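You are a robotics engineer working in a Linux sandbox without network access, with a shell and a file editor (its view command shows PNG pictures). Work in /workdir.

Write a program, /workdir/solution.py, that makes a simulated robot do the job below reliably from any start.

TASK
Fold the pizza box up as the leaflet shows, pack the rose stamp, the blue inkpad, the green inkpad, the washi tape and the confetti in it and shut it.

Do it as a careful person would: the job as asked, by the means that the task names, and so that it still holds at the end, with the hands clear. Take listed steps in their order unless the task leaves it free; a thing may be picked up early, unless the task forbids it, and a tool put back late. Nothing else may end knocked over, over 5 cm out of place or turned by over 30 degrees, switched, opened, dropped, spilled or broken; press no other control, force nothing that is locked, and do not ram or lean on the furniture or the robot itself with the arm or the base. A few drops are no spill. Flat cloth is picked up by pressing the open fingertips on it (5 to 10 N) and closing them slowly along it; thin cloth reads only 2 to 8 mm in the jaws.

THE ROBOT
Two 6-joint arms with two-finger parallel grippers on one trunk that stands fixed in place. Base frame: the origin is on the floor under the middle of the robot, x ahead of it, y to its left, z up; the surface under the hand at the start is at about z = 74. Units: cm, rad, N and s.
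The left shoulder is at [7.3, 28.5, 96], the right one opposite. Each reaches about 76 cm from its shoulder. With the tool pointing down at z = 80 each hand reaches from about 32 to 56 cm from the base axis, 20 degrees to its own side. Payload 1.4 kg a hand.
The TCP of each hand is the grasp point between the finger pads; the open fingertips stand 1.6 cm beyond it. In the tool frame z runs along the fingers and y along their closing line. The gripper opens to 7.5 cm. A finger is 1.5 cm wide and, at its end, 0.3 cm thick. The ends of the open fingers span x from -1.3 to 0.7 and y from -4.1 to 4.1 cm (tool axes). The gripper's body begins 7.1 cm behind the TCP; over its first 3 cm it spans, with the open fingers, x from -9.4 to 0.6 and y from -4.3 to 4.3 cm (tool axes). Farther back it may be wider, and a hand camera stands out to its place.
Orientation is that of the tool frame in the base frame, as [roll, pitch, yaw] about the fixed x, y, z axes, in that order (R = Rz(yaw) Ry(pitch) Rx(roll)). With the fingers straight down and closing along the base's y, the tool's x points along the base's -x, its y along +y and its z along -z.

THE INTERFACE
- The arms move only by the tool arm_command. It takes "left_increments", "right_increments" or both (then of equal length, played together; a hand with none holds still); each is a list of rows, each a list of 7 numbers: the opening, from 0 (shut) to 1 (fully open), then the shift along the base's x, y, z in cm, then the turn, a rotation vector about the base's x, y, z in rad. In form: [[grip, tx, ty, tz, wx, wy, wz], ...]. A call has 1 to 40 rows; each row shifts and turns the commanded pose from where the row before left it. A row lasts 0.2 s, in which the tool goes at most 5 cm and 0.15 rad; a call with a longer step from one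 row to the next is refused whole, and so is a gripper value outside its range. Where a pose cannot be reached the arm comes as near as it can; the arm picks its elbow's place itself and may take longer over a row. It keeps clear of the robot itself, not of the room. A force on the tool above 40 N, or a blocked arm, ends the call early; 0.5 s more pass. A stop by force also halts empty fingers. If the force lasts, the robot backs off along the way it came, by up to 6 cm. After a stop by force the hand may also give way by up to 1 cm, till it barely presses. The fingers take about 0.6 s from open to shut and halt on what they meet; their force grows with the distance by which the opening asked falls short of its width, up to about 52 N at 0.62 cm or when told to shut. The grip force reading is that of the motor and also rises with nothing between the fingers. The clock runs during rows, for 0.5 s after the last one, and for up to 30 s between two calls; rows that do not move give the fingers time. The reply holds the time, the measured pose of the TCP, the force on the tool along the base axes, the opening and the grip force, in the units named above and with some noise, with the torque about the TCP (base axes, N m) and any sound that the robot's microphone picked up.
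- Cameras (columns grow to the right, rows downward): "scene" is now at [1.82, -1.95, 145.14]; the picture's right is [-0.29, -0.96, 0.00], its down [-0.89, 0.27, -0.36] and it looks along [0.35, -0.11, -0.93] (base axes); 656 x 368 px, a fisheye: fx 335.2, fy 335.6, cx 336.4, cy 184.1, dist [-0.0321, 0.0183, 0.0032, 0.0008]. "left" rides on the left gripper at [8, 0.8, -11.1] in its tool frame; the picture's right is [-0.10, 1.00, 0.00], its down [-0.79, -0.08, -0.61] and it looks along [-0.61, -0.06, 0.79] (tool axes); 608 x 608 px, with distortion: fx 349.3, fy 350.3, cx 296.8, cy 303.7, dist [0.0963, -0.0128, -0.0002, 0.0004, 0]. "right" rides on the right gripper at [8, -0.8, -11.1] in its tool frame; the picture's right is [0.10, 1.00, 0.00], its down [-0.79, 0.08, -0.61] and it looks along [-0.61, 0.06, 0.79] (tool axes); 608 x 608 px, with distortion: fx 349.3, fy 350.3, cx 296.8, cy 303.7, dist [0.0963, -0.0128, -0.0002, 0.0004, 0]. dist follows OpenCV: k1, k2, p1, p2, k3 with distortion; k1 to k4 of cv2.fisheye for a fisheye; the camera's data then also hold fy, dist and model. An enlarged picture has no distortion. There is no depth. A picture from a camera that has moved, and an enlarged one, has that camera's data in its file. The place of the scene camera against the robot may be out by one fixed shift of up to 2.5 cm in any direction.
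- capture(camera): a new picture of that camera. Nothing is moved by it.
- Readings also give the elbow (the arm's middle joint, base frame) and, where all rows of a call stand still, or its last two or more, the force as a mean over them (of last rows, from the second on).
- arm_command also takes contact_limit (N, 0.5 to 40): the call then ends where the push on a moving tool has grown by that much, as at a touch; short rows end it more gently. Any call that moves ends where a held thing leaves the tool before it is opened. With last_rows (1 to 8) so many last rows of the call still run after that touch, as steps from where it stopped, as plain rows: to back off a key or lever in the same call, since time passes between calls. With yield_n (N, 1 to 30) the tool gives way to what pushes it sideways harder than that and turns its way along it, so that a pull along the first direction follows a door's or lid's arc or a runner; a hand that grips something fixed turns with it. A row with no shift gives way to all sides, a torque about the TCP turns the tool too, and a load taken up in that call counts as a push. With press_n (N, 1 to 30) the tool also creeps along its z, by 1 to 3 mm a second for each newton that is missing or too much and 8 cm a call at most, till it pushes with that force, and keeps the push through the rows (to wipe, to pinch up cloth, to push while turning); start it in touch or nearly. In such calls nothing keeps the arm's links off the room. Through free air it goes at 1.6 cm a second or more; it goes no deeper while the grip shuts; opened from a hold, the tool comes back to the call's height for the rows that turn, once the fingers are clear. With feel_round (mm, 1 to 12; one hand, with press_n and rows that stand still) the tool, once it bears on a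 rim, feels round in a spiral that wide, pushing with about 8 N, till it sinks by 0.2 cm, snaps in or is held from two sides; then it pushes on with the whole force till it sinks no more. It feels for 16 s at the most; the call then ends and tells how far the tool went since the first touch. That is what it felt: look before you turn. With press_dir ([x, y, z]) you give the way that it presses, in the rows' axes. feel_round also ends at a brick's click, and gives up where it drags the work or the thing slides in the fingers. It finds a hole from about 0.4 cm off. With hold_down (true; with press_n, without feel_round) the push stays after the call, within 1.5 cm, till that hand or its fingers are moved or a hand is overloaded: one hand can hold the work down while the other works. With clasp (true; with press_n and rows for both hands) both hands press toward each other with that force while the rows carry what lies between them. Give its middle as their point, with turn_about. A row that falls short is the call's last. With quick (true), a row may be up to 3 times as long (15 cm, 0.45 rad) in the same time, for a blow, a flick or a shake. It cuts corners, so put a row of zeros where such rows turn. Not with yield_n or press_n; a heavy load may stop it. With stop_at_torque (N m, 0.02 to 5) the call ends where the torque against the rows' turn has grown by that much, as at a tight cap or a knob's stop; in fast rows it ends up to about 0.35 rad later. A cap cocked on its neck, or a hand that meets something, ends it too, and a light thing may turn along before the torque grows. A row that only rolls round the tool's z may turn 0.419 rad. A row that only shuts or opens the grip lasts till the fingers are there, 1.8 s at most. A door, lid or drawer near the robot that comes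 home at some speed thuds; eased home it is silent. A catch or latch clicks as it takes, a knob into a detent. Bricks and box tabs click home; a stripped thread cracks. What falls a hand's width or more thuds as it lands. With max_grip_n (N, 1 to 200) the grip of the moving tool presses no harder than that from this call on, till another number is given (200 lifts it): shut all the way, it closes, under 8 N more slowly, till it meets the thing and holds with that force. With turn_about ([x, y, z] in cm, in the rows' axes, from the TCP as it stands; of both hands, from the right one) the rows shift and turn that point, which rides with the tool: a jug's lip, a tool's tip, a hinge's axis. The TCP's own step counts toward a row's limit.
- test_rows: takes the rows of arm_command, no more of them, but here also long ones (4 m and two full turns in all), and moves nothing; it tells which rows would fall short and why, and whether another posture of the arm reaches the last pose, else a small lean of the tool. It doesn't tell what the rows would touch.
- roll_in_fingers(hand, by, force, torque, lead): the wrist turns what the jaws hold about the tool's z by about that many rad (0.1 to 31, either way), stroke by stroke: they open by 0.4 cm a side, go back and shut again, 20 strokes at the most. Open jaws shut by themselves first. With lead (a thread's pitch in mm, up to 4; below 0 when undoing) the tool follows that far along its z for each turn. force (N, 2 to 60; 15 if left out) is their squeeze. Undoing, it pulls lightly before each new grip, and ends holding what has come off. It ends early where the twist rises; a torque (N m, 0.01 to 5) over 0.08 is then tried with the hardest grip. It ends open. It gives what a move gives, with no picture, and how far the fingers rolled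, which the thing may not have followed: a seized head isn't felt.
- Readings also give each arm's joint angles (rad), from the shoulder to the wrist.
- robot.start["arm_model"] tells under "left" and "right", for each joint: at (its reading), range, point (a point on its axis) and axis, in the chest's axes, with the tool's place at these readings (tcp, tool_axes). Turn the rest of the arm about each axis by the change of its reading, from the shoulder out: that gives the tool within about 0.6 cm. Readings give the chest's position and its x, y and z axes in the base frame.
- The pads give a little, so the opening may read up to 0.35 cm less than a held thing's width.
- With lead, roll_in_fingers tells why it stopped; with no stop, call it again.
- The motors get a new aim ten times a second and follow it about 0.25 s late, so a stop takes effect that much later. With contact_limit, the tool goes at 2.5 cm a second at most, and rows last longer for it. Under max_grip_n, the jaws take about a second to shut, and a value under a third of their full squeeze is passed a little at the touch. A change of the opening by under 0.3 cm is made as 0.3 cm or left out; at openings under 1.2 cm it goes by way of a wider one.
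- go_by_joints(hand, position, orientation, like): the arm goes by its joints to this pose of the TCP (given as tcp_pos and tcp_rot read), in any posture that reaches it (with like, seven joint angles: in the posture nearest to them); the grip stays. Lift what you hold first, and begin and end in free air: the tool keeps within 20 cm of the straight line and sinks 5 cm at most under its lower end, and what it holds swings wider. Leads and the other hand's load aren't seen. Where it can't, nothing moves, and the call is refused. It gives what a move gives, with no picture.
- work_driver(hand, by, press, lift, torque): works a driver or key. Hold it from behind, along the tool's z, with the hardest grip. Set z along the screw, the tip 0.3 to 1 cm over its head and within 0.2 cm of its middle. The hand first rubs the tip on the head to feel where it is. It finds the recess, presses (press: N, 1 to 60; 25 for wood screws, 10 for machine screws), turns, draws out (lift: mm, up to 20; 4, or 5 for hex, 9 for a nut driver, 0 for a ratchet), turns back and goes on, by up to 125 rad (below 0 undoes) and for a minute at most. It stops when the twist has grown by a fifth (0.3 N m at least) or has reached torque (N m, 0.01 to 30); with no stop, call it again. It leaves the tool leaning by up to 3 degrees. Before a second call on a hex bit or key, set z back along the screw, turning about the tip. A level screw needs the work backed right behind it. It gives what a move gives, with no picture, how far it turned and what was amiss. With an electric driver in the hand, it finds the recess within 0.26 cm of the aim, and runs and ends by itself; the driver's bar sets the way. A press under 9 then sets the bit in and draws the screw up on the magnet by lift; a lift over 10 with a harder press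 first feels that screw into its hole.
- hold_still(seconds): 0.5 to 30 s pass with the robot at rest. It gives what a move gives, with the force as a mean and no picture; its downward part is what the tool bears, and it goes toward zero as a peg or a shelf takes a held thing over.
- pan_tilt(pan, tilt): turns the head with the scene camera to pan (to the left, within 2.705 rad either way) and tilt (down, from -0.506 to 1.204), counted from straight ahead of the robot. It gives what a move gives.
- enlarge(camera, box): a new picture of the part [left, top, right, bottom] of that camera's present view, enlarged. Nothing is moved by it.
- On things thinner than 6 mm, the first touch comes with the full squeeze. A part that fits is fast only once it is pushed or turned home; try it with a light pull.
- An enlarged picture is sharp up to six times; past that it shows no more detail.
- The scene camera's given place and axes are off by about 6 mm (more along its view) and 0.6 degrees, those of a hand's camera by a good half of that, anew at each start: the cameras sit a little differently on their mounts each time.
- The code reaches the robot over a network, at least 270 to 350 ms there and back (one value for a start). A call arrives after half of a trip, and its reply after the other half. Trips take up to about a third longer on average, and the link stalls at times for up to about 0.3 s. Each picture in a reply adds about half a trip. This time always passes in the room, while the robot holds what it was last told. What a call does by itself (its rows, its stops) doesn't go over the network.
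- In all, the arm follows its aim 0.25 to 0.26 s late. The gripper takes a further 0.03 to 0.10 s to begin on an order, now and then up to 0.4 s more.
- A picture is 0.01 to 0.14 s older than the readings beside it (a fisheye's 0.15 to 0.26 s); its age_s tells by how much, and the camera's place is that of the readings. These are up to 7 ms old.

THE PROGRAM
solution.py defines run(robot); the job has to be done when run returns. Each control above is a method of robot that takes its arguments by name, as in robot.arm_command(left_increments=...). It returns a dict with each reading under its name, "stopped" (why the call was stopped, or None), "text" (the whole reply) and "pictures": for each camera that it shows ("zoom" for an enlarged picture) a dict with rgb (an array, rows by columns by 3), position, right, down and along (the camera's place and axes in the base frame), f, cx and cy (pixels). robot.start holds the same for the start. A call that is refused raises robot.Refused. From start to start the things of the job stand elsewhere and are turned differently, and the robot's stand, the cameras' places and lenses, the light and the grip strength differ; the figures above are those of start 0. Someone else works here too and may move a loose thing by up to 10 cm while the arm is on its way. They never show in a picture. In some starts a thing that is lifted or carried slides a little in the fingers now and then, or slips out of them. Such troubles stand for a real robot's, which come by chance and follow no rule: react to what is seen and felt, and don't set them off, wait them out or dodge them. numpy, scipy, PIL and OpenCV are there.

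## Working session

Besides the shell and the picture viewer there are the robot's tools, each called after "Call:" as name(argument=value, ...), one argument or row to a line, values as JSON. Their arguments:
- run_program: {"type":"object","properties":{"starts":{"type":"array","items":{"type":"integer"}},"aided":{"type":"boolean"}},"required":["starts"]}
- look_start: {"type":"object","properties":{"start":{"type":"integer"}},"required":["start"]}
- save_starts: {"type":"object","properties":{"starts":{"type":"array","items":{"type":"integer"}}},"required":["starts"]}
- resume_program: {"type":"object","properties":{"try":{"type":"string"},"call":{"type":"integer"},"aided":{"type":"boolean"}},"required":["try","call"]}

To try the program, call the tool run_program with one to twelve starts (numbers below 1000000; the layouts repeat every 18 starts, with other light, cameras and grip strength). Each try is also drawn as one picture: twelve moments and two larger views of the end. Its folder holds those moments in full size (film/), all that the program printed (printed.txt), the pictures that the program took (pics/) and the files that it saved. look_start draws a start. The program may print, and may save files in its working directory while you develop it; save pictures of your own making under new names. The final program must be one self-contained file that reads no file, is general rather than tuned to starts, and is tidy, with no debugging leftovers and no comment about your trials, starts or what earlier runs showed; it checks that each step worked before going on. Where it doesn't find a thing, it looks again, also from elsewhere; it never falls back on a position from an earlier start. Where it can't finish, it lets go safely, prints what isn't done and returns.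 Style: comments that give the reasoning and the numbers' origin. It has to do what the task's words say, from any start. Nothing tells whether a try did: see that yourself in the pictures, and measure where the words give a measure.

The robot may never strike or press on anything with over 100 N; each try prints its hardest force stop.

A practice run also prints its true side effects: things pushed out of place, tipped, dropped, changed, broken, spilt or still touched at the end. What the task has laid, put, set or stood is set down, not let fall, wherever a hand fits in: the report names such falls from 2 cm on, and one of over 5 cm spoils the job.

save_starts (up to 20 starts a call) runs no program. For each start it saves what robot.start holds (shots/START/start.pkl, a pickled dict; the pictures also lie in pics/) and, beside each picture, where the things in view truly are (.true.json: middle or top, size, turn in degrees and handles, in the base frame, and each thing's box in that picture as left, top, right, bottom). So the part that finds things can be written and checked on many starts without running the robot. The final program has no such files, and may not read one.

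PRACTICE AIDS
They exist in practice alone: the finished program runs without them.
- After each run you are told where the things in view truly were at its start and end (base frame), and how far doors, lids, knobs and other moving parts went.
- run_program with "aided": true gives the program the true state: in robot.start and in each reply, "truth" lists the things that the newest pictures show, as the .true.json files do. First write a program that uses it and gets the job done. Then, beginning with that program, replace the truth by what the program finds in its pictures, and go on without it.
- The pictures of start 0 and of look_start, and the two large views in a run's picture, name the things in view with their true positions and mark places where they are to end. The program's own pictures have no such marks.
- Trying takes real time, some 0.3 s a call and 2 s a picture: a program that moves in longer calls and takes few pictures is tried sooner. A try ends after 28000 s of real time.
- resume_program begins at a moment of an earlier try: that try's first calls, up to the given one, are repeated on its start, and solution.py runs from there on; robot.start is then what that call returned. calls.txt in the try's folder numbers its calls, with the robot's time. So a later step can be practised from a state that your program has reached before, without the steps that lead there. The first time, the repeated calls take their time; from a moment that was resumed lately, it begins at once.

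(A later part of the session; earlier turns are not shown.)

```bash
cd /workdir; cat src/f_eyes.py src/g_section.py src/h_crease.py
```

```text
# ---------------------------------------------------------------- looking

class Eyes(Arms):
    """Takes pictures and keeps the belief in step with them."""

    HEAD_POSES = ((0.15, 1.1), (0.4, 1.05), (-0.15, 1.15))  # pan and tilt; the first shows the whole work

    def __init__(self, robot):
        super().__init__(robot)
        self.fingers_seen = dict.fromkeys(HANDS, 0)
        self.table = None
        self.head = None  # the head's camera, as a view of the whole table

    def things(self):
        return np.vstack([self.belief.shape().points(), self.clutter])

    def travel(self, hand, pose, squeeze=None):
        self.play({hand: self.route(hand, pose, self.things())}, squeeze=squeeze)

    def park(self, *hands):
        self.play({hand: self.route(hand, self.parking(hand), self.things()) for hand in hands}, squeeze=40)

    def picture(self, camera):
        view = View(self.robot.capture(camera=camera)["pictures"][camera])
        if camera in HANDS and self.fingers_seen[camera] < 3 and self.posture[camera].gap > 7:
            self.fingers_seen[camera] += self.belief.see_fingers(view, camera, self.posture[camera])
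        return view

    def close_up(self, points):
        """An enlarged picture of these points from the head's camera."""
        pixels = self.head.project(points)
        low, high = np.maximum(pixels.min(0) - 15, 0), np.minimum(pixels.max(0) + 15, self.head.size - 1)
        if (high - low).min() < 20:
            raise Trouble("that lies outside the head camera's view")
        return View(self.robot.enlarge(camera="scene", box=[int(x) for x in (*low, *high)])["pictures"]["zoom"])

    def overview(self):
        """The whole table from the head."""
        self.head = self.picture("scene")
        self.belief.camera(self.head, "scene", self.posture)
        return self.head

    def see_from_head(self, share=0.55):
        return self.belief.see(self.close_up(self.belief.shape().points()), "scene", self.posture, share)

    def find_box(self, swing, share):
        """Search the whole table for the box, turned by up to so many degrees from what is believed."""
        belief = self.belief
        yaws = (belief.place[2] + np.radians(np.arange(-swing, swing + 1, 5)) + math.pi) % (2 * math.pi) - math.pi
        belief.put_box(search_box(self.overview(), belief.angles, yaws))
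        return self.see_from_head(share)

    def in_any_of(self, states, fit):
        """Fit the box with its creases as believed, or else near the angles of each of these states.
        The best fit is kept; False if there is none."""
        belief = self.belief
        before, fits = belief.memory(), []
        for state in states or [{}]:
            for name, angle in state.items():
                belief.expect(name, angle, 9)
            if fit():
                fits.append((belief.score, belief.memory()))
            belief.recall(before)
        if fits:
            belief.recall(max(fits, key=lambda found: found[0])[1])
        return bool(fits)

    def map_table(self):
        self.table = Table(self.overview(), self.belief.shape())
        self.clutter = self.table.points

    def survey(self, *states, swing=50):
        """With the arms out of the way, find the box and map what else is on the table."""
        self.park(*HANDS)
        for pan, tilt in self.HEAD_POSES:
            self.read(self.robot.pan_tilt(pan=pan, tilt=tilt))
            self.read(self.robot.hold_still(seconds=0.5))
            if self.in_any_of(states, lambda: self.find_box(swing, 0.65 if states else 0.55)):
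                return self.map_table()
            self.belief.relax(np.maximum(2 * self.belief.doubt, 3), folded=-90)
            swing = 180
        raise GiveUp("the box can't be found")

    def inspect(self, *states):
        """Take the arms away and look at the whole box, whose creases creep and whose place may have changed."""
        self.park(*HANDS)
        self.belief.relax(5)
        if not self.in_any_of(states, lambda: self.see_from_head(0.7)):
            self.survey(*states)

    def see(self, hand, share=0.55):
        """Fit the box to a picture from a hand at rest; if it isn't where it was, search near there."""
        view = self.picture(hand)
        p, R = view.p, view.R
        for doubt in (2, 6):
            self.belief.relax(doubt)
            if self.belief.see(view, hand, self.posture, share):
                return True
            view.p, view.R = p, R
            self.belief.loosen(2, 6)
        return False

    def look(self, hand, share=0.55):
        self.trim(hand)
        if not self.see(hand, share):
            raise Lost(f"the {hand} hand doesn't see the box where it should be")

    def look_round(self, hand, roll):
        """Hold a hand over the box with its camera turned so many degrees from the arm's side."""
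        middle = np.array([*self.belief.place[:2], TABLE])
        outward = unit((middle - self.chains[hand].points[0]) * (1, 1, 0))
        camera = turn(math.radians(roll) * UP) @ -outward

        def pose(back, lean):
            return Pose(middle - back * outward + 3 * camera + 12 * UP, axes(sin(lean) * outward - cos(lean) * UP, camera), OPEN)

        options = [(back, lean) for back in (0, 5, 10, 15) for lean in (0, 20, 35)]
        self.travel(hand, pose(*self.choose(hand, options, lambda o: [pose(*o)], self.belief.shape().points(), 0.2)))

    def get_bearings(self):
        """Each hand looks at the blank from a few sides, which shows most of its arm's errors."""
        for hand, rolls in (("left", (0, 70, -70)), ("right", (0, 50, -50))):
            for roll in rolls:
                self.look_round(hand, roll)
                self.look(hand)
            self.park(hand)
# ---------------------------------------------------------------- poses at a crease

WIDE = 7.4  # the opening used for work, just short of the jaws' stop

# For each crease that is worked on: its middle, the way to the card's middle, and the panel's width.
SECTIONS = {
    "sideL": ((-8.13, 0), (1, 0), 5.17), "sideR": ((8.13, 0), (-1, 0), 5.17),
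    "wingL": ((-7.66, 20.4), (1, 0), 4.49), "wingR": ((7.66, 20.4), (-1, 0), 4.49),
    "flap": ((0, 25.4), (0, -1), 4.55), "front": ((0, -7.06), (0, 1), 5.17), "back": ((0, 7.06), (0, -1), 5.14),
}


def ray(angle):
    """In a section: the way along a panel that is folded up by this angle."""
    return np.array([-cos(angle), sin(angle)])


def face(angle):
    """In a section: the way that such a panel's inner face looks."""
    return np.array([sin(angle), cos(angle)])


def along_panels(*panels, off=0.0):
    """In a section: the end of a chain of (length, crease angle), off the last panel to its inner side."""
    point, total = np.array([0, CARD / 2]), 0.0
    for length, angle in panels:
        total += angle
        point = point + length * ray(total)
    return point + off * face(total)


def in_box(place, u, v, z=0.0):
    return (place[0], place[1], TABLE) + turn(place[2] * UP) @ (u, v, z)


class Section:
    """The upright plane across a crease, in which a fold is planned: x runs inward from the crease, z up.

    The jaws close within that plane, with an inner and an outer finger. The hand's camera points
    to one side along the crease; the hand may lean that way, and work off the crease's middle."""

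    def __init__(self, place, name, side=1, lean=0.0, shift=0.0):
        middle, inward, self.width = SECTIONS[name]
        self.plane = np.array([turn(place[2] * UP) @ (*inward, 0), UP])
        self.along = side * cross(UP, self.plane[0])
        self.origin = in_box(place, *middle) + shift * self.along
        self.name, self.lean = name, lean
        self.at = lambda place: Section(place, name, side, lean, shift)

    def jaws(self, tilt, gap, inner=None, outer=None, on_inner=(0, 0), on_outer=(0, 0), shut=False):
        """The pose with one finger's end at a given point and the hand tilted inward by so many
        degrees, each finger pushing with a given force. Shut, the jaws squeeze what keeps that gap."""
        half = face(90 + tilt) * gap / 2
        middle = inner - half if outer is None else outer + half
        down = -ray(90 + tilt) @ self.plane
        tip = self.origin + middle @ self.plane - 0.5 * abs(sin(self.lean)) * down  # its corner leads
        R = axes(cos(self.lean) * down - sin(self.lean) * self.along, self.along)
        a, b = on_inner @ self.plane, on_outer @ self.plane
        return Pose(tip, R, 0.0 if shut else gap, a + b, cross(half @ self.plane, a - b))

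    def span(self, inner, outer, **pushes):
        """The pose with the two fingers' ends at these points."""
        x, z = np.subtract(inner, outer)
        return self.jaws(-math.degrees(math.atan2(z, x)), min(math.hypot(x, z), WIDE), inner=inner, **pushes)

    def fingers(self, pose, gap):
        """Where the inner and the outer finger's end are in a pose."""
        x, z = -self.plane @ pose.R[:, 2]
        middle, half = self.plane @ (pose.tip - self.origin), face(90 + math.degrees(math.atan2(x, z))) * gap / 2
        return middle + half, middle - half


# ---------------------------------------------------------------- breaking creases

class Creaser(Eyes):
    """Slides the box about, and breaks the creases of panels that lie flat on the table.

    The card springs back: folded to an angle, it stays at about 0.6 of it less 7 degrees. So a
    panel that is to stand upright has to be folded nearly flat onto its neighbour first."""

    def approach(self, hand, name, strokes, styles, height=6.0, avoid=NOTHING):
        """Choose the style (side, lean, shift, and what else the strokes take) in which the hand works
        at a crease most easily, hover over the first stroke and look. Gives the section as now seen."""
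        def section(style):
            return Section(self.belief.place, name, *style[:3])

        def poses(style):
            first, *rest = strokes(section(style), *style[3:])
            return [raised(first, height), first, *rest]

        style = self.choose(hand, styles, poses, avoid)
        self.note("style", name, style, LAST_EASE[0])
        self.hover(hand, lambda: poses(style)[0])
        return (section(style), *style[3:])

    def hover(self, hand, pose_now, squeeze=40):
        """Go to a pose that depends on the box's place, and look; again if that showed it elsewhere."""
        for _ in range(3):
            self.travel(hand, pose_now(), squeeze)
            self.look(hand)
            if np.linalg.norm(pose_now().tip - self.pose(hand).tip) < 1.5:
                return
        raise Trouble(f"the {hand} hand doesn't get over its work")

    def land(self, hand, pose):
        """Come down gently on the card or table, learn its height from the touch, then press in full."""
        share = 4 / np.linalg.norm(pose.force)
        self.move(hand, raised(pose, 1.2), step=2)
        # In free air, a push that is asked for would take the hand aside as well as down.
        self.move(hand, raised(pose, 0.1), pose._replace(force=share * pose.force, moment=share * pose.moment), step=0.45, hold=1)
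        tip = self.pose(hand).tip
        self.note("touch", tip - pose.tip)
        if abs(tip[2] - pose.tip[2]) > 0.9:
            raise Trouble(f"the {hand} hand met no surface where it should have")
        self.belief.touch(hand, self.posture[hand].q, tip, pose.tip[2])
        self.move(hand, pose, hold=1)

    def take_off(self, hand, pose, height=7.0):
        """Ease off a pressing pose before rising, so that nothing is dragged along."""
        self.move(hand, raised(pose, 0.6), raised(pose, height), step=3)

    def misfit(self, places, best):
        """How badly the box, as it is now folded, would lie at each of these places (x, y, yaw).

        By the arms' joint ranges, both hands take all their poses with its middle near the best
        point and the lid straight to the left. But its low parts, and the finger that has yet to get at the
        edge of each flat panel, must be clear of the other things; and it must not tip off the table."""
        belief = self.belief
        card = Shape((0, 0, 0), belief.angles).points()
        needs = [card[card[:, 2] < TABLE + 3, :2], [(0, -8.5 if belief.fixed.any() else -11)]]
        for name, (middle, inward, width) in SECTIONS.items():
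            if belief.angle(name) < 18 and name != "back":
                finger = middle - np.array(inward) * (13.7 if name == "front" else width + 1.5)
                needs.append([finger + off * np.array(inward[::-1]) for off in (-2, 2)])

        def field_at(field, points):
            c, s = np.cos(places[:, 2:]), np.sin(places[:, 2:])
            u, v = np.transpose(points)
            return Table.lookup(field, np.stack([places[:, :1] + c * u - s * v, places[:, 1:2] + s * u + c * v], -1)).min(1)

        crowded = np.maximum(1.0 - field_at(self.table.free, np.vstack(needs)), 0)
        hanging = np.maximum(1.0 - field_at(self.table.inside, [(-8.1, -7), (-8.1, 25), (0, -20)]), 0)
        off = (places - (*best, -0.03)) / (1.2, 3.0, 0.06)
        return dots(off, off) + (6 * crowded) ** 2 + (3 * hanging) ** 2

    def carry(self, name, goal):
        """Take a raised side wall between the jaws and draw the box to another place (x, y, yaw)."""
        def strokes(cut, depth, tilt):
            return [self.astride(cut.at(place), 90 + tilt, tilt, CARD, depth, shut=True)
                    for place in np.linspace(self.belief.place, goal, 4)]

        tilts = (0,) if self.belief.fixed.any() else (-20, -12, -8) if self.belief.angle(name) < 48 else (-12, -20, 0)
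        cut, depth, tilt, _ = self.take_edge(name, strokes, self.styles(*zip(tilts, tilts)))
        poses = strokes(cut, depth, tilt)
        self.belief.loosen(3, 10)
        self.move("left", *[raised(pose, 0.3) for pose in poses], poses[-1], step=1.5, hold=1)
        self.belief.put_box(goal)
        self.belief.expect(name, max(self.belief.angle(name), 40), 8)
        self.release(cut.at(goal), tilt, depth)

    def settle(self, *best):
        """Move the box to the best place for the work, unless it lies nearly as well already
        or has no wall yet to be taken by."""
        belief = self.belief
        places = corners(np.arange(35, 44, 0.5), np.arange(7, 33, 0.75), np.arange(-0.2, 0.15, 0.04))
        for _ in range(2):
            misfit = self.misfit(np.vstack([belief.place, places]), best or (40, 15))
            goal = places[misfit[1:].argmin()]
            walls = [name for name in self.sides_by_reach(min(belief.place[0], goal[0])) if belief.angle(name) >= 18]
            if not walls or misfit[0] < misfit.min() + 4 or (np.abs(goal - belief.place) < (0.7, 0.7, 0.05)).all():
                return
            self.note("settle", belief.place, misfit[0], goal, misfit.min())
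            self.carry(walls[0], goal)
            self.inspect()

    @staticmethod
    def sides_by_reach(x):
        """The two side walls of a box this far ahead, the handier one first."""
        return ("sideL", "sideR") if x > 38 else ("sideR", "sideL")

    @staticmethod
    def styles(*extras):
        """Ways to hold the hand at a crease, the plainest first; extras are tried at each of them."""
        return [(side, lean, 0.0, *extra) for extra in extras or [()] for lean in (0, 12, -12, 24, -24) for side in (1, -1)]

    def lift(self, name):
        """Raise a flat panel's edge a little. One finger pins the card at the crease, the other
        closes on the panel's cut edge, and the hand tilts about the pinning finger."""
        def strokes(cut, tilt):
            return [cut.jaws(-1.7, WIDE, inner=(1.0, CARD), on_inner=(0, -12), on_outer=(0, -6)),
                    cut.jaws(tilt, 4.5, inner=(0, CARD), on_inner=(0, -10))]

        styles = sorted(self.styles((40,), (33,), (27,)), key=lambda style: abs(style[1]) > 20)
        cut, tilt = self.approach("left", name, strokes, styles)
        self.land("left", strokes(cut, tilt)[0])
        gap = self.grip("left", 0, 12, hold=5)
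        self.note("lift", gap, cut.fingers(self.pose("left"), gap), tilt, cut.lean)
        self.belief.expect(name, max(self.belief.angle(name), 0.4 * tilt), 7)
        self.belief.loosen(0.5, 2)
        if gap < 3:
            raise Trouble("the finger slid over the card's edge")
        x = cut.fingers(self.pose("left"), gap)[0][0]
        # The jaws go on closing as the pinning finger slips to the crease and the edge creeps up the pad.
        stages = np.linspace((0, gap, x), (tilt, min(gap, cut.width), x / 2), 5)
        self.move("left", *[cut.jaws(t, g, inner=(x, CARD), on_inner=(0, t / 8 - 15))._replace(gap=min(gap, cut.width) - 0.9)
                            for t, g, x in stages])
        self.note("lifted", self.posture["left"].gap)
        self.move("left", cut.jaws(tilt, gap, inner=(x, CARD), on_inner=(0, -4)), hold=2)
        self.move("left", cut.jaws(tilt, gap, inner=(x, CARD + 1)), cut.jaws(tilt, WIDE, inner=(x, 2)),
                  cut.jaws(tilt / 2, WIDE, inner=(x, 7)), squeeze=40)

    @staticmethod
    def astride(cut, angle, tilt, gap, depth, back=0.0, shut=False):
        """The outer finger reaches this far past the edge of a panel at an angle, and stands back from it."""
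        x, z = along_panels((cut.width, angle)) - depth * ray(90 + tilt) - back * face(90 + tilt)
        return cut.jaws(tilt, gap, outer=(x, max(z, 0.25)), shut=shut)

    def take_edge(self, name, strokes_after, styles, avoid=NOTHING):
        """Take a panel whose edge is off the table between the jaws. They lean outward, so that
        the outer finger gets under the edge and the panel stands up as they shut."""
        def depth(cut, tilt):
            return np.clip((cut.width * sin(self.belief.angle(name)) - 0.3) / cos(tilt), 1.2, 2.0)

        def strokes(cut, tilt, *more):
            return [self.astride(cut, self.belief.angle(name), tilt, 6, depth(cut, tilt), 1),
                    *strokes_after(cut, depth(cut, tilt), *more)]

        cut, tilt, *more = self.approach("left", name, strokes, styles, 5, avoid)
        angle, deep = self.belief.angle(name), depth(cut, tilt)
        between = min(angle - tilt, 80)  # the angle between the panel and the pads

        def gap(between):
            return deep * cos(between) / sin(between) + 0.2

        sinking = [self.astride(cut, angle, tilt, 6, d, 1) for d in (-0.5, *(deep - np.linspace(1.2, 0, 4)))]
        self.move("left", *sinking, self.astride(cut, angle, tilt, min(gap(between) + 1, 6), deep, 0.4), step=1.5)
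        closing = [self.astride(cut, b + tilt, tilt, gap(b), deep) for b in np.linspace(between, 62, 4) if between < 62]
        self.move("left", *closing, self.astride(cut, 78 + tilt, tilt, 0.5, deep, shut=True),
                  self.astride(cut, 90 + tilt, tilt, CARD, deep, shut=True), step=1, hold=3)
        self.belief.loosen(0.7, 3)
        self.note("pinch", self.posture["left"].gap, tilt, more, cut.lean)
        if not 0.07 < self.posture["left"].gap < 0.5:
            raise Trouble("the jaws missed the card")
        return (cut, deep, tilt, *more)

    def release(self, cut, tilt, depth):
        """Open the jaws round a panel that they hold, and draw them off it. The outer finger gives
        it room to spring back, or it would shove the box away."""
        spring = max(cut.width * (cos(self.belief.angle(cut.name)) - cos(90 + tilt)), 0)
        for reach, hold in ((depth, 2), (depth - 5, 0)):
            pose = self.astride(cut, 90 + tilt, tilt, 3.4 + spring, reach, 1.9)
            self.move("left", pose._replace(tip=pose.tip - spring * cut.plane[0]), hold=hold)
        self.belief.loosen(1, 4)

    def bend(self, name):
        """Take a raised panel by its edge and fold it some 35 degrees past upright."""
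        def strokes(cut, depth, tilt):
            return [self.astride(cut, 90 + tilt, tilt, CARD, depth)]

        styles = self.styles((-20, 38), (-12, 38), (-20, 32), (-12, 32), (-8, 27))
        cut, depth, start, tilt = self.take_edge(name, strokes, styles)
        self.move("left", *[self.astride(cut, 90 + t, t, CARD, depth, shut=True) for t in np.linspace(start, tilt, 7)[1:]])
        self.note("bent")
        self.belief.expect(name, 0.6 * (90 + tilt) - 12, 8)
        # Let go of while bent, the card would shove the box away.
        self.move("left", *[self.astride(cut, 90 + t, t, CARD, depth, shut=True) for t in np.linspace(tilt, start, 5)[1:]])
        self.release(cut, start, depth)

    def nip(self, name, angle, force, spare):
        """Fold a standing panel nearly flat. The inner finger pins the card just beyond where the
        panel's edge will come down, and the outer one closes in and presses the panel over."""
        def reach(cut):
            return float(np.clip(WIDE - 0.6 - cut.width * cos(self.belief.angle(name)), 3.0, cut.width + spare))

        def pressing(cut, pin, angle, push):
            outer = along_panels((0.57 * pin, angle), off=-CARD / 2)
            push = push * face(angle)
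            return cut.span((pin, 0.3), outer, on_inner=(-push[0], -14 - push[1]), on_outer=push)

        def opened(cut, pin, tilt):
            return cut.jaws(tilt, WIDE - (tilt - 8) / 10 * pin / 5, inner=(pin, 0.2), on_inner=(0, -14))

        def strokes(cut):
            return [opened(cut, reach(cut), 8), pressing(cut, reach(cut), 120, 0)]

        cut, = self.approach("left", name, strokes, self.styles(), height=7)
        pin = reach(cut)
        angle = min(angle, 165 - 10 * (cut.width - pin))  # else the edge would meet the inner finger
        self.land("left", opened(cut, pin, 8))
        way = [opened(cut, pin, tilt) for tilt in (8, 14, 21, 27)] + [pressing(cut, pin, 120, 0), pressing(cut, pin, 138, 1)]
        self.move("left", *way[1:], pressing(cut, pin, angle - 8, force / 2), hold=1)
        self.move("left", pressing(cut, pin, angle, force), hold=2)
        self.note("nip", pin, angle, force, cut.lean)
        self.belief.expect(name, 0.6 * angle - 10, 7)
        self.move("left", pressing(cut, pin, 150, 0), *way[::-1])
        self.take_off("left", way[0])
        self.belief.loosen(0.5, 2)

    def crease(self, name, least, over=150):
        """Work on a panel till it stands by itself at the least angle, folding it over to another.

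        The hand leans outward at times, so near panels need room before the robot, and far ones reach."""
        nips = 0
        for _ in range(14):
            angle = self.belief.angle(name)
            self.note("angle", name, angle)
            if angle >= least - 0.8 * nips:
                return
            try:
                self.settle(38 if name.endswith("R") else 40, 15)
                if angle < 18:
                    self.lift(name)
                elif angle < 48:
                    self.bend(name)
                else:
                    self.nip(name, over + 3 * min(nips, 3), 5 + min(nips, 4), 0.1 + 0.15 * min(nips, 3))
                    nips += 1
            except Trouble as trouble:
                self.belief.expect(name, self.belief.angle(name), 20)
                self.recover(trouble)
            self.inspect()
        raise GiveUp(f"the crease of the {name} doesn't hold")

    def let_go(self):
        """Open the jaws a little and draw the hands up from whatever they are at."""
        for hand in sorted(HANDS, key=lambda hand: -self.pose(hand).tip[2]):
            here = self.pose(hand)._replace(gap=min(WIDE, self.posture[hand].gap + 2))
            if np.linalg.norm(self.things() - here.tip, axis=1).min() < 6:
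                way = (TABLE + 9 - here.tip[2]) * UP if here.tip[2] < TABLE + 6 else -4 * here.R[:, 2]
                rising = [Pose(here.tip + share * way, here.R, min(WIDE, here.gap + 2 * share)) for share in (0.25, 0.5, 0.75, 1)]
                for poses in ([here], rising, rising[-1:]):
                    try:
                        self.play({hand: self.track(hand, poses, 2, beyond=math.pi)}, hold=2, squeeze=40)
                    except Trouble as trouble:
                        print(f"while letting go: {trouble}")

    def recover(self, trouble):
        print(f"trying again: {trouble}")
        self.belief.loosen(1, 4)
        self.let_go()

    def attempt(self, work, *what):
        """Try a piece of work, and look at what has come of it."""
        try:
            work(*what)
        except Trouble as trouble:
            self.recover(trouble)
        self.inspect()

    def note(self, *what):
        pass
```

```bash
cd /workdir; cat x8.py devlib.py lib.py st_lift.py sl.sh
```

```text
VARS=[(14,19,18,4,11),(15,19,16,4,16)]
def lift(self,name,S,P0,P1,Ax,n):
        def strokes(cut, tilt):
            return [cut.jaws(-1.7, WIDE, inner=(1.0, CARD), on_inner=(0, -12), on_outer=(0, -6)),
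                    cut.jaws(tilt, 4.5, inner=(0, CARD), on_inner=(0, -P1))]
        styles = sorted(self.styles((40,), (33,), (27,)), key=lambda style: abs(style[1]) > 20)
        cut, tilt = self.approach("left", name, strokes, styles)
        self.land("left", strokes(cut, tilt)[0])
        gap = self.grip("left", 0, S, hold=6)
        self.note("lift", gap, cut.fingers(self.pose("left"), gap), tilt, cut.lean)
        self.belief.expect(name, max(self.belief.angle(name), 0.4 * tilt), 7)
        self.belief.loosen(0.5, 2)
        if gap < 3:
            raise Trouble("the finger slid over the card's edge")
        x = cut.fingers(self.pose("left"), gap)[0][0]
        stages = np.linspace((0, gap, x, P0,Ax*.7), (tilt, gap-0.4, x, P1,Ax), n)
        self.move("left", *[cut.jaws(t, g, inner=(x, CARD), on_inner=(a, -p))._replace(gap=min(gap, cut.width) - 0.9)
                            for t, g, x,p,a in stages])
        g=self.posture["left"].gap
        self.note("lifted", g,cut.fingers(self.pose("left"), g),self.reply['left_contact_force'])
        self.move("left", cut.jaws(tilt, g, inner=(x, CARD), on_inner=(0, -3)), step=2, hold=1)
        self.move("left", cut.jaws(tilt, g+.4, inner=(x, CARD + .3)), cut.jaws(tilt, gap, inner=(x, CARD + 1)), cut.jaws(tilt, WIDE, inner=(x, 2)),
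                  cut.jaws(tilt / 2, WIDE, inner=(x, 7)), squeeze=40)
@guarded
def run(robot):
    j=devjob(robot,Job); j.find_blank()
    k=int(round(abs(tplace(robot.start)[1])*10))
    for i,name in enumerate(('flap','wingR','sideR')):
        FOCUS.clear(); FOCUS.add(name)
        for n in range(2):
            v=VARS[(k+i+n)%2]
            j.note('VAR',name,v)
            j.attempt(lift,j,name,*v)
            j.note('RESULT')
            if j.belief.angle(name)>18: break
import pickle,time,sys,glob
np.set_printoptions(precision=2,suppress=True,linewidth=200)
TN={'left side':'sideL','right side':'sideR','left front ear':'earFL','right front ear':'earFR','left back ear':'earBL','right back ear':'earBR','front wall':'front','wall top':'top','inner wall':'inner','back wall':'back','lid':'lid','lid flap':'flap','left lid wing':'wingL','right lid wing':'wingR'}
def truth(r): return {t['name'].replace('pizza box ',''):t for t in r.get('truth',[])}
def tangles(r): return {TN[n]:t['now'] for n,t in truth(r).items() if n in TN}
def tplace(r):
    b=truth(r).get('pizza box'); return None if b is None else np.array([*b['centre'][:2],np.radians(b['yaw'])])
def overlay(view,shape,edges=True):
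    im=np.ascontiguousarray(view.rgb[:,:,::-1]).copy(); im[view.hidden>0]//=2
    e=Edges(view)
    if edges: im[e.place[:,1].astype(int),e.place[:,0].astype(int)]=(255,120,0)
    panel,point,across,along,contrast=expected_edges(shape,view)
    for q,c in zip(view.project(point),contrast): cv2.circle(im,tuple((q*16).astype(int).tolist()),26,(0,255,0) if c==1 else (0,255,255) if c>0 else (255,255,255),-1,cv2.LINE_AA,4)
    return im
def sheet(ims,cols=3,size=608,out='w/m.png'):
    ims=[cv2.resize(i,None,fx=size/max(i.shape[:2]),fy=size/max(i.shape[:2]),interpolation=cv2.INTER_AREA) for i in ims]
    H=max(i.shape[0] for i in ims);W=max(i.shape[1] for i in ims); cols=min(cols,len(ims)); M=np.zeros((-(-len(ims)//cols)*H,cols*W,3),np.uint8)
    for k,i in enumerate(ims): M[k//cols*H:k//cols*H+i.shape[0],k%cols*W:k%cols*W+i.shape[1]]=i
    cv2.imwrite(out,M)
def label(im,t): cv2.putText(im,t,(4,im.shape[0]-8),0,.6,(0,255,255),2); return im
def _f(x):
    if isinstance(x,(float,np.floating)): return f'{x:.2f}'.rstrip('0').rstrip('.')
    if isinstance(x,(np.ndarray,list,tuple)): return '['+' '.join(_f(y) for y in x)+']'
    return str(x)
LAST={}
def _note(s,*what):
    T=tangles(s.reply); LAST.update(T); p=tplace(s.reply)
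    print(f"{s.reply['time']:.0f}/{NCALL[0]}",' '.join(_f(w) for w in what),'|',' '.join(f'{k}={a:.0f}' for k,a in LAST.items() if k in FOCUS),'' if p is None else _f(np.round(p*[1,1,57.3],1))+' z'+_f(float(truth(s.reply)['pizza box']['centre'][2])))
FOCUS=set()
Creaser.note=_note
_pic=Eyes.picture
def _picture(s,camera):
    rb=s.robot; cap=rb.capture
    class W:
        def capture(_,**k):
            r=cap(**k); s.reply=dict(s.reply,truth=r.get('truth',[])); return r
    s.robot=W()
    try: return _pic(s,camera)
    finally: s.robot=rb
Eyes.picture=_picture
_cu=Eyes.close_up
def _close_up(s,pts):
    rb=s.robot
    class W:
        def enlarge(_,**k):
            r=rb.enlarge(**k); s.reply=dict(s.reply,truth=r.get('truth',[])); return r
    s.robot=W()
    try: return _cu(s,pts)
    finally: s.robot=rb
Eyes.close_up=_close_up
_see=Belief.see; SEES=[]
def _bsee(b,view,camera,post,*a):
    prior=(b.x.copy(),b.P.copy(),b.angles.copy(),b.doubt.copy(),dict(b.last_posture)); raw=(view.p.copy(),view.R.copy())
    ok=_see(b,view,camera,post,*a); j=JOB[0]; T=tangles(j.reply); p=tplace(j.reply)
    err={k:round(b.angle(k)-a) for k,a in T.items() if abs(b.angle(k)-a)>5}
    n=len(SEES); SEES.append(1)
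    if not ok or err or VERBOSE: print(f'   see#{n} {camera} {ok} {_f(np.round([*b.fit,b.score]))}',err or '', '' if p is None else _f(np.round((b.place-p)*[1,1,57.3],1)))
    cv2.imwrite(f'see{n:03d}.jpg',label(overlay(view,b.shape()),f'{n} {camera} {ok}'),[cv2.IMWRITE_JPEG_QUALITY,80])
    pickle.dump(dict(prior=prior,raw=raw,view={k:v for k,v in view.__dict__.items() if k not in('rgb','hidden')},png=cv2.imencode('.png',view.rgb)[1],camera=camera,post={h:tuple(q) for h,q in post.items()},angles=T,place=p),open(f'see{n:03d}.pkl','wb'))
    return ok
_play=Arms.play
def _dplay(s,tracks,*a,**k):
    try: return _play(s,tracks,*a,**k)
    except Trouble as t:
        import inspect as I
        h=list(tracks)[0]
        print('  STOP in',' < '.join(f'{f.function}:{f.lineno}' for f in I.stack()[1:5]),'rows',len(tracks[h]),'tip',_f(s.pose(h).tip),'z',_f(s.pose(h).R[:,2]),'F',s.reply[h+'_contact_force'],'q',_f(s.posture[h].q),'call',NCALL[0],[l[:200] for l in s.reply['text'].splitlines() if 'reach' in l])
        raise
Arms.play=_dplay
NCALL=[0]
class Counted:
    def __init__(s,rb): s.rb=rb; s.start=rb.start; s.Refused=rb.Refused
    def __getattr__(s,n):
        f=getattr(s.rb,n)
        def g(**k): NCALL[0]+=1; return f(**k)
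        return g
JOB=[]; VERBOSE=False
_print=print
def devjob(robot,cls):
    global print
    log=open('log.txt','w',buffering=1)
    def print(*a): _print(*a,file=log)
    Belief.see=_bsee; j=cls(Counted(robot)); JOB.append(j)
    pickle.dump({k:v for k,v in robot.start.items() if k!='pictures'},open('start.pkl','wb')); return j
_inspect=Eyes.inspect
def _dinspect(s,*a):
    _inspect(s,*a); b=s.belief
    pickle.dump(dict(belief=(b.x,b.P,b.angles,b.doubt,b.last_posture),arms=(s.bias,s.aim,s.sent,s.slip,s.gap),heard=s.heard,fixed=b.fixed,extra={k:getattr(s,k) for k in getattr(s,'KEEP',())}),open(f'ck{NCALL[0]}.pkl','wb'))
Eyes.inspect=_dinspect
def resumed(robot,cls,run,call,see=None):
    robot.start={**pickle.load(open(f'/workdir/runs/{run}/start.pkl','rb')),**robot.start}
    j=devjob(robot,cls); b=j.belief; NCALL[0]=call; j.fingers_seen=dict.fromkeys(HANDS,3)
    if see is None:
        d=pickle.load(open(f'/workdir/runs/{run}/ck{call}.pkl','rb')); b.x,b.P,b.angles,b.doubt,b.last_posture=d['belief']; j.bias,j.aim,j.sent,j.slip,j.gap=d['arms']; j.heard=d['heard']; b.fixed=d.get('fixed',b.fixed)
        for k,v in d['extra'].items(): setattr(j,k,v)
    else: b.x,b.P,b.angles,b.doubt,b.last_posture=pickle.load(open(f'/workdir/runs/{run}/see{see:03d}.pkl','rb'))['prior']
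    j.table=Table(j.overview(),b.shape()); j.clutter=j.table.points; j.inspect(); return j
def guarded(f):
    def run(robot):
        import traceback
        try: f(robot)
        except Exception: print(traceback.format_exc())
    return run
def snap(j,name,cam='scene'):
    v=j.close_up(j.belief.shape().points()) if cam=='scene' else j.picture(cam)
    cv2.imwrite(f'snap_{name}.jpg',label(np.ascontiguousarray(v.rgb[:,:,::-1]),name))
import glob as _g
for _p in sorted(_g.glob('/workdir/src/*.py'))+['/workdir/devlib.py']: exec(compile(open(_p).read(),_p,'exec'))
fm=_f
def resee(f,prep=None,share=.55):
    import os
    d=pickle.load(open(f,'rb')); st=pickle.load(open(os.path.dirname(f)+'/start.pkl','rb'))
    b=Belief({h:Chain(st,h) for h in HANDS}); b.x,b.P,b.angles,b.doubt,b.last_posture=d['prior']
    v=View.__new__(View); v.__dict__=dict(d['view']); v.rgb=cv2.imdecode(d['png'],1); v.hidden=np.zeros(v.rgb.shape[:2],np.uint8); v.p,v.R=d['raw']
    if prep: prep(b,d)
    t=time.process_time(); ok=b.see(v,d['camera'],{h:Posture(*q) for h,q in d['post'].items()},share); t=time.process_time()-t
    return ok,b,v,d,{k:round(b.angle(k)-a,1) for k,a in d['angles'].items() if abs(b.angle(k)-a)>2.5},t
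import re,sys,glob
for d in sorted(glob.glob(f'runs/{sys.argv[1]}_start*'),key=lambda d:int(d.split('start')[1])):
    L=open(d+'/log.txt').read().splitlines(); out={}; name=None; last=None
    for l in L:
        m=re.match(r'\S+ angle (\w+) (\S+)',l)
        if m:
            name=m[1]; out.setdefault(name,[]).append(f'{float(m[2]):.0f}'); continue
        m=re.match(r'\S+ lifted (\S+)',l)
        if m:
            t=re.search(name+r'=(\S+)',l); out[name].append(f'L({m[1]},{t[1] if t else ""})')
        if re.match(r'\S+ bent',l): out[name].append('B')
        if re.match(r'\S+ nip ',l):
            t=re.search(name+r'=(\S+)',l); out[name].append(f'N({t[1] if t else ""})')
        if l.startswith('trying') and name and '===== fold_ears' not in l: out[name].append('!')
        if '=====' in l: name=None
    print(d.split('_')[1]); 
    for k,v in out.items(): print('   ',k,' '.join(v)[:230])
for d in runs/$1_start*; do echo "## $d"; grep -E "VAR|lifted|RESULT|STOP|trying" $d/log.txt | sed 's/^[0-9/]* //; s/ \[[^]]*\] z7.*//; s/STOP in move:[0-9]* < \(lift:[0-9]*\).*rows \([0-9]*\).*/STOP \1 rows \2/; s/trying again: //; s/(left hand).*at//; s/(the readings.*//' | awk '/^VAR/{printf "\n"} {printf "%s ;; ", $0}' | sed 's/VAR //; s/lifted //; s/RESULT |//'| cut -c1-200; echo; done
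```

```bash
cd /workdir; cat src/i_tray.py src/l_run.py
```

```text
# ---------------------------------------------------------------- ears and front wall

def swept(poses):
    """Points on a hand in all these poses."""
    return np.vstack([hand_points(*pose[:3]) for pose in poses])


class Folder(Creaser):
    """Turns the ears in and rolls the front wall over them. One hand pins the light box down meanwhile."""

    def pin(self, hand, spots, headings, force, avoid):
        """Press the shut fingers on one of these spots (u, v) of the flat card. The hand leans
        toward one of these headings (degrees from +u), clear of the points that the other will sweep."""
        def pose(spot, heading, lean, roll):
            away = turn((self.belief.place[2] + math.radians(heading)) * UP)[:, 0]
            R = axes(-cos(lean) * UP - sin(lean) * away, turn(math.radians(roll) * UP) @ away)
            return Pose(in_box(self.belief.place, *spot, CARD + 0.4 * sin(lean)), R, 0.0, -force * UP)

        options = [(spot, heading, lean, roll) for lean in (25, 33, 41) for spot in spots for heading in headings
                   for roll in (90, -90, 45, -45, 0)]
        card = self.belief.shape().points()
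        avoid = np.vstack([avoid, card[card[:, 2] > TABLE + 2]])
        option = self.choose(hand, options, lambda o: [pose(*o), raised(pose(*o), 7)], avoid, enough=0.22)
        self.note("pin", option, LAST_EASE[0])
        self.hover(hand, lambda: raised(pose(*option), 7))
        self.land(hand, pose(*option))
        return pose(*option)

    def turn_ear(self, name, top):
        """Pinch an ear from above and roll the wrist, which folds it nearly flat onto its side wall."""
        su, sv = (-1 if name[-1] == "L" else 1), (-1 if name[-2] == "F" else 1)
        start = max(self.belief.angle(name), 0)

        def pose(angle, side, gap=0.0, ahead=0.0):
            def run(angle):
                return turn(self.belief.place[2] * UP) @ (-su * sin(angle), sv * cos(angle), 0)

            # 1.4 cm of the fingers hold it; their slanted side needs more room at the crease.
            tip = in_box(self.belief.place, su * 8.13, sv * 6.78, 3.7) + (4.3 + 0.3 * side) * run(angle)
            return Pose(tip, axes(-UP, side * run(angle + ahead)), gap)

        def strokes(side, ahead):
            return [pose(start, side, 6, ahead)] + [pose(angle, side) for angle in np.linspace(start + ahead, top, 6)]

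        # Where the wrist's range is short, the jaws come down already turned a little.
        side, ahead = self.choose("left", [(s, a) for a in (0, 12, 24) for s in (-1, 1)], lambda o: strokes(*o))
        self.note("ear", name, side, ahead, LAST_EASE[0])
        spots = [(0, -15)] if sv > 0 else [(-6 * su, -16.5), (-3 * su, -16.5)]
        headings = (-90, -110, -70) if sv > 0 else (-73, -55, -90) if su < 0 else (-143, -160, -125)
        way = strokes(side, ahead)
        pinned = self.pin("right", spots, headings, 12, swept(way + [raised(way[0], 6), raised(pose(90, side, 3.5), 7)]))
        self.hover("left", lambda: raised(pose(start, side, 6, ahead), 6))
        start = max(self.belief.angle(name), 0)
        self.move("left", raised(pose(start, side, 6, ahead), 3), pose(start, side, 6, ahead), step=2)
        self.move("left", pose(start + ahead, side), hold=4)
        self.belief.expect(name, start, 10)
        self.note("pinch ear", self.posture["left"].gap, self.pose("left").tip - pose(start + ahead, side).tip)
        if not 0.07 < self.posture["left"].gap < 0.5:
            raise Trouble("the jaws missed the ear")
        self.belief.expect(name, 90, 15)
        self.move("left", *[pose(angle, side)._replace(moment=su * sv * (10 + angle / 8) * UP)
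                            for angle in np.linspace(start + ahead + 10, top, 9)], hold=1)
        self.note("rolled")
        self.move("left", *[pose(angle, side) for angle in np.linspace(top - 10, 90, 4)])
        self.move("left", pose(90, side, 3.5), hold=2)
        self.move("left", raised(pose(90, side, 3.5), 7))
        self.belief.expect(name, 89, 6)
        self.belief.loosen(0.5, 2)
        self.park("left")
        self.take_off("right", pinned)

    def fold_ear(self, name):
        for tries in range(5):
            if self.belief.angle(name) > 78:
                return
            try:
                self.settle()
                self.turn_ear(name, 168 + min(tries, 2))
            except Trouble as trouble:
                self.recover(trouble)
            self.inspect()
        raise GiveUp(f"the {name} doesn't stay in")

    @staticmethod
    def on_front(wall, roll, far):
        """In the front's section: a point this far along the outer face of the inner wall, when the
        front wall is up by one angle and the two creases of its top have rolled by another."""
        return along_panels((5.17, wall), (0.58, roll / 2), (far, roll / 2), off=-CARD / 2)

    def front_style(self, strokes):
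        """The right hand's lean for some strokes at the front, and the points that it sweeps in them."""
        style = self.choose("right", [(1, lean) for lean in (0, 10, 20, 28, 35)],
                            lambda style: strokes(Section(self.belief.place, "front", *style)), enough=0.2)
        self.note("front", style, LAST_EASE[0])
        return style, swept(strokes(Section(self.belief.place, "front", *style)))

    def lift_front(self):
        """Raise the 11 cm long front. It is too wide to be spanned, so one finger pushes against
        its cut edge and lifts that by friction. A first short lift leaves the edge off the table,
        where the pad takes a better hold."""
        def at_edge(cut, wall, roll, depth, tilt, push):
            x, z = self.on_front(wall, roll, 5.09) - depth * ray(max(90 + tilt, wall + roll))
            return cut.jaws(tilt, 3, outer=(x, max(z, 0.05)), on_outer=(push, 0))

        def on_table(x, push):
            return cut.jaws(-8, 3, outer=(x, 0.05), on_outer=(push, -3))

        def engage():
            self.move("right", on_table(-12, 0), on_table(-10.84, 7), step=0.7, hold=1)
            off = cut.fingers(self.pose("right"), 3)[1][0] + 10.84
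            self.note("edge", off)
            if abs(off) > 1.3:
                raise Trouble("the finger didn't catch the front's edge")
            cut.origin += off * cut.plane[0]

        def strokes(cut):
            return [at_edge(cut, *stage) for stage in (
                (1, 4, 0, -8, 4), (8, 18, 0.2, -6, 4), (20, 26, 0.2, -8, 3), (40, 28, 0.6, -18, 1.5),
                (60, 28, 0.9, -28, 1.5), (78, 28, 1.0, -35, 1.5))]

        style, sweep = self.front_style(strokes)
        pinned = self.pin("left", [(-2.5, 0.8), (-2.5, -0.5)], (90, 105, 75), 20, sweep)
        self.hover("right", lambda: Section(self.belief.place, "front", *style).jaws(-8, 3, outer=(-12.3, 6)))
        cut = Section(self.belief.place, "front", *style)
        self.land("right", cut.jaws(-8, 3, outer=(-12.3, 0), on_outer=(0, -4)))
        engage()
        self.move("right", *[at_edge(cut, *stage) for stage in ((1, 2, 0, -8, 4), (5, 8, 0, -6, 4), (1, 2, 0, -8, 3))], step=0.6)
        self.move("right", cut.jaws(-8, 3, outer=(-12.3, 0.5)), step=1.5)
        engage()
        self.belief.expect("front", 30, 14)
        self.belief.expect("top", 5, 6)
        self.move("right", *strokes(cut), step=1)
        self.note("front up")
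        self.move("right", at_edge(cut, 50, 22, 0.7, -30, 0), at_edge(cut, 30, 10, 0.5, -35, 0), cut.jaws(-40, 3, outer=(-13, 8)))
        self.belief.loosen(0.5, 2)
        self.park("right")
        self.take_off("left", pinned)

    def wrench(self, cut, wall, roll, stand_off=0.0):
        """The upper finger pushes the inner wall on, 1 cm from its edge, while the lower one backs the
        front wall. With the upper one standing off, the lower one pushes that wall itself.
        The hand lies no flatter than 30 degrees, or it would meet the table."""
        push = np.interp(wall + roll, (50, 100, 130), (0, 1, 3)) * face(wall + roll) * (stand_off == 0)
        upper = self.on_front(wall, roll, 4.1) - stand_off * face(wall + roll)
        behind = 0.1 if stand_off else np.interp(roll, (125, 150), (0.7, 0.3))
        lower = along_panels((np.interp(roll, (75, 100, 150), (3.8, 3.6, 2.0)), wall), off=-behind)
        x, z = upper - lower
        tilt = -min(math.degrees(math.atan2(z, x)), 60)
        across = face(90 + tilt)
        upper = upper - 0.3 * across * max(0, across @ face(wall + roll))
        return cut.jaws(tilt, np.clip(across @ (upper - lower), 1, WIDE), inner=upper, on_inner=push)

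    FRONT_WAY = ((26, 0), (40, 10), (55, 15), (70, 18), (85, 22), (86, 55), (86, 75), (86, 100), (86, 125), (87, 150))

    def hold_side(self, avoid):
        """The left hand holds the near side wall upright and presses it on the table. That steadies
        the box, and gives the front wall something to stop against."""
        def strokes(cut, depth):
            return [self.astride(cut, 90, 0, CARD, depth, shut=True)]

        styles = [(1, lean, shift, tilt) for lean in (12, 24, 33) for shift in (2, 3.2) for tilt in (-12,)]
        cut, depth, _ = self.take_edge("sideL", strokes, styles, avoid)
        upright, = strokes(cut, depth)
        self.move("left", upright, hold=2)
        self.belief.expect("sideL", 90, 3)
        self.see("left")
        self.move("left", upright._replace(force=-12 * UP), hold=1)
        return cut, 0, depth

    def roll_front(self, press):
        """Stand the front wall up, roll the inner wall over the ears and lock it in the bottom."""
        belief = self.belief

        def strokes(cut):
            return [self.wrench(cut, *stage) for stage in self.FRONT_WAY[1::2]] + [cut.jaws(6, 2, inner=(0.7, 1.4), on_inner=(-5, 0))]

        def cut():
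            return Section(belief.place, "front", *style)

        def state():
            return belief.angle("front"), np.clip(belief.angle("top") + belief.angle("inner"), 0, 150)

        def ready():
            pose = self.wrench(cut(), *state(), stand_off=1.0)
            return pose._replace(tip=pose.tip - 4 * pose.R[:, 2])

        style, sweep = self.front_style(strokes)
        held = self.hold_side(sweep)
        self.hover("right", ready)
        wall, roll = state()
        way = [(max(w, wall), max(r, roll)) for w, r in self.FRONT_WAY if r > roll or w > wall]
        if roll > 45:  # pressed on now, the inner wall would drag the ears along and come down on them
            way = [(w, roll, 1.0) for w in (65, 80, 93) if w > wall] + [(w, r) for w, r in way if r > roll]
        for name, angle in (("front", 62), ("top", 50), ("inner", 50)):
            belief.expect(name, angle, 18)
        self.move("right", *[self.wrench(cut(), *stage) for stage in [(wall, roll, 1.0)] + way], step=1.1)
        for more in range(4):
            self.lock_front(cut(), press + more)
            if "click" in self.heard:
                break
            self.move("right", *[self.wrench(cut(), *stage) for stage in self.FRONT_WAY[-3:]], step=1.1)
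        # The jaws leave wide open, or a wall that springs back would wedge in them and be dragged along.
        self.move("right", self.saddle(cut(), 0), *[cut().jaws(-45, 5.5, inner=p) for p in ((0.5, 7.5), (-5, 9))], step=2.5)
        self.release(*held)

    def lock_front(self, cut, press):
        """Squeeze the inner wall upright, let its tabs sink into their slots and press them home."""
        def log(what):
            self.note(what, self.posture["right"].gap, cut.fingers(self.pose("right"), self.posture["right"].gap), self.reply["right_contact_force"], self.heard)
        # The tabs have to be scraped along the bottom, which takes a hard squeeze low down.
        log("rolled")
        self.move("right", cut.span((2.3, 1.4), (-0.3, 1.4), on_inner=(-2, -press)), step=1, hold=2, squeeze=45)
        log("low")
        self.move("right", cut.jaws(2, 0.74, inner=(0.66, 1.4), shut=True), hold=5)
        log("shut")
        if not 0.55 < self.posture["right"].gap < 0.95:  # the double wall is 0.74 cm thick
            raise Trouble("the inner wall doesn't go down")
        # The squeeze holds the tabs up, and let go at once they would skid out over the slots' rim.
        # So the inner finger goes on leaning on the wall, and strokes it downward, as the jaws open.
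        finger, _ = cut.fingers(self.pose("right"), 0.72)
        leaning = cut.jaws(3, 1.4, inner=finger, on_inner=(-4.5, -5))
        self.move("right", leaning._replace(gap=0), hold=1)
        self.move("right", leaning, hold=5)
        log("leaning")
        self.move("right", cut.jaws(7, 1.4, inner=finger, on_inner=(-8, -9), on_outer=(3, 0)), step=0.3, hold=2)
        log("stroked")
        self.move("right", cut.jaws(2, 1.4, inner=finger), cut.jaws(2, 2.4, inner=finger + (0.8, -0.3)), cut.jaws(-10, 2.4, inner=(1.4, 4.2)),
                  raised(self.saddle(cut, 0), 0.7), step=1.5, squeeze=40)
        log("off")
        for force in (4, 7, 10):
            if self.heard.count("click") < 2:
                self.move("right", self.saddle(cut, force), step=0.5, hold=2)
                log(f"press {force}")
        self.move("right", self.saddle(cut, 0), raised(self.saddle(cut, 0), 0.7), step=1)

    @staticmethod
    def saddle(cut, force):
        """The tilted, slightly open jaws sit on the front wall's top like a V and press it down."""
        return cut.jaws(-40, 2.2, inner=(1.1, 4.8), on_inner=(0, -force))

    LOCKED = {"front": 89.5, "top": 84, "inner": 96, "earFL": 89.5, "earFR": 89.5, "sideL": 89, "sideR": 89}

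    def fold_front(self):
        """Work on the front till the tabs have clicked and the wall is seen to stand by itself."""
        belief = self.belief
        for tries in range(10):
            self.note("front is", belief.angles[1:4], self.heard)
            try:
                if belief.angle("front") < 72:
                    self.heard = ""
                    self.settle()
                if belief.angle("front") < 22:
                    self.lift_front()
                else:
                    self.roll_front(4 + min(tries, 5))
            except Trouble as trouble:
                self.recover(trouble)
            if "click" in self.heard:
                for name, angle in self.LOCKED.items():
                    belief.expect(name, angle, 2)
            self.inspect()
            if belief.angle("front") >= 72 and "click" in self.heard:  # unlocked, it springs back to under 60
                return belief.fix(self.LOCKED)
            if belief.angle("front") >= 84:  # the inner wall stands on its tabs, short of the slots
                belief.expect("top", 72, 2)
                belief.expect("inner", 104, 2)
        raise GiveUp("the front wall doesn't lock")



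# ---------------------------------------------------------------- the job

class Job(Packer):
    """The steps in the leaflet's order. Each does what is still missing, so it can be begun anew."""

    def find_blank(self):
        self.survey(swing=180)
        self.get_bearings()
        self.survey()

    def fold_sides(self):
        for name in self.sides_by_reach(self.belief.place[0]):
            self.crease(name, 78)

    def fold_ears(self):
        for name in ("earBL", "earBR", "earFL", "earFR"):
            self.fold_ear(name)

    def shut(self):
        """Shut the lid; where that fails, see first that the goods still lie as they should."""
        for _ in range(5):
            try:
                self.shut_lid()
            except Trouble as trouble:
                self.recover(trouble)
            if self.is_shut():
                return
            if self.belief.angle("back") < 75:
                self.pack()
                self.settle(*self.NEAR_GOODS)
        raise GiveUp("the lid doesn't stay shut")

    def see_through(self, step):
        self.shy = 0.0
        for tries in range(4):
            try:
                if tries:
                    self.survey()
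                return step()
            except Trouble as trouble:
                self.recover(trouble)
        raise GiveUp("the trouble keeps coming back")


def run(robot):
    job = Job(robot)
    steps = {"finding the box": job.find_blank, "the side walls": job.fold_sides, "the ears": job.fold_ears,
             "the front wall": job.fold_front, "the wings, flap and back wall": job.fold_back,
             "packing": job.pack, "shutting the lid": job.shut}
    for count, step in enumerate(steps.values()):
        try:
            job.see_through(step)
        except GiveUp as reason:
            job.let_go()
            print(f"{reason}; not done: {', '.join(list(steps)[count:])}")
            return
    print("the box is folded, packed and shut")
```

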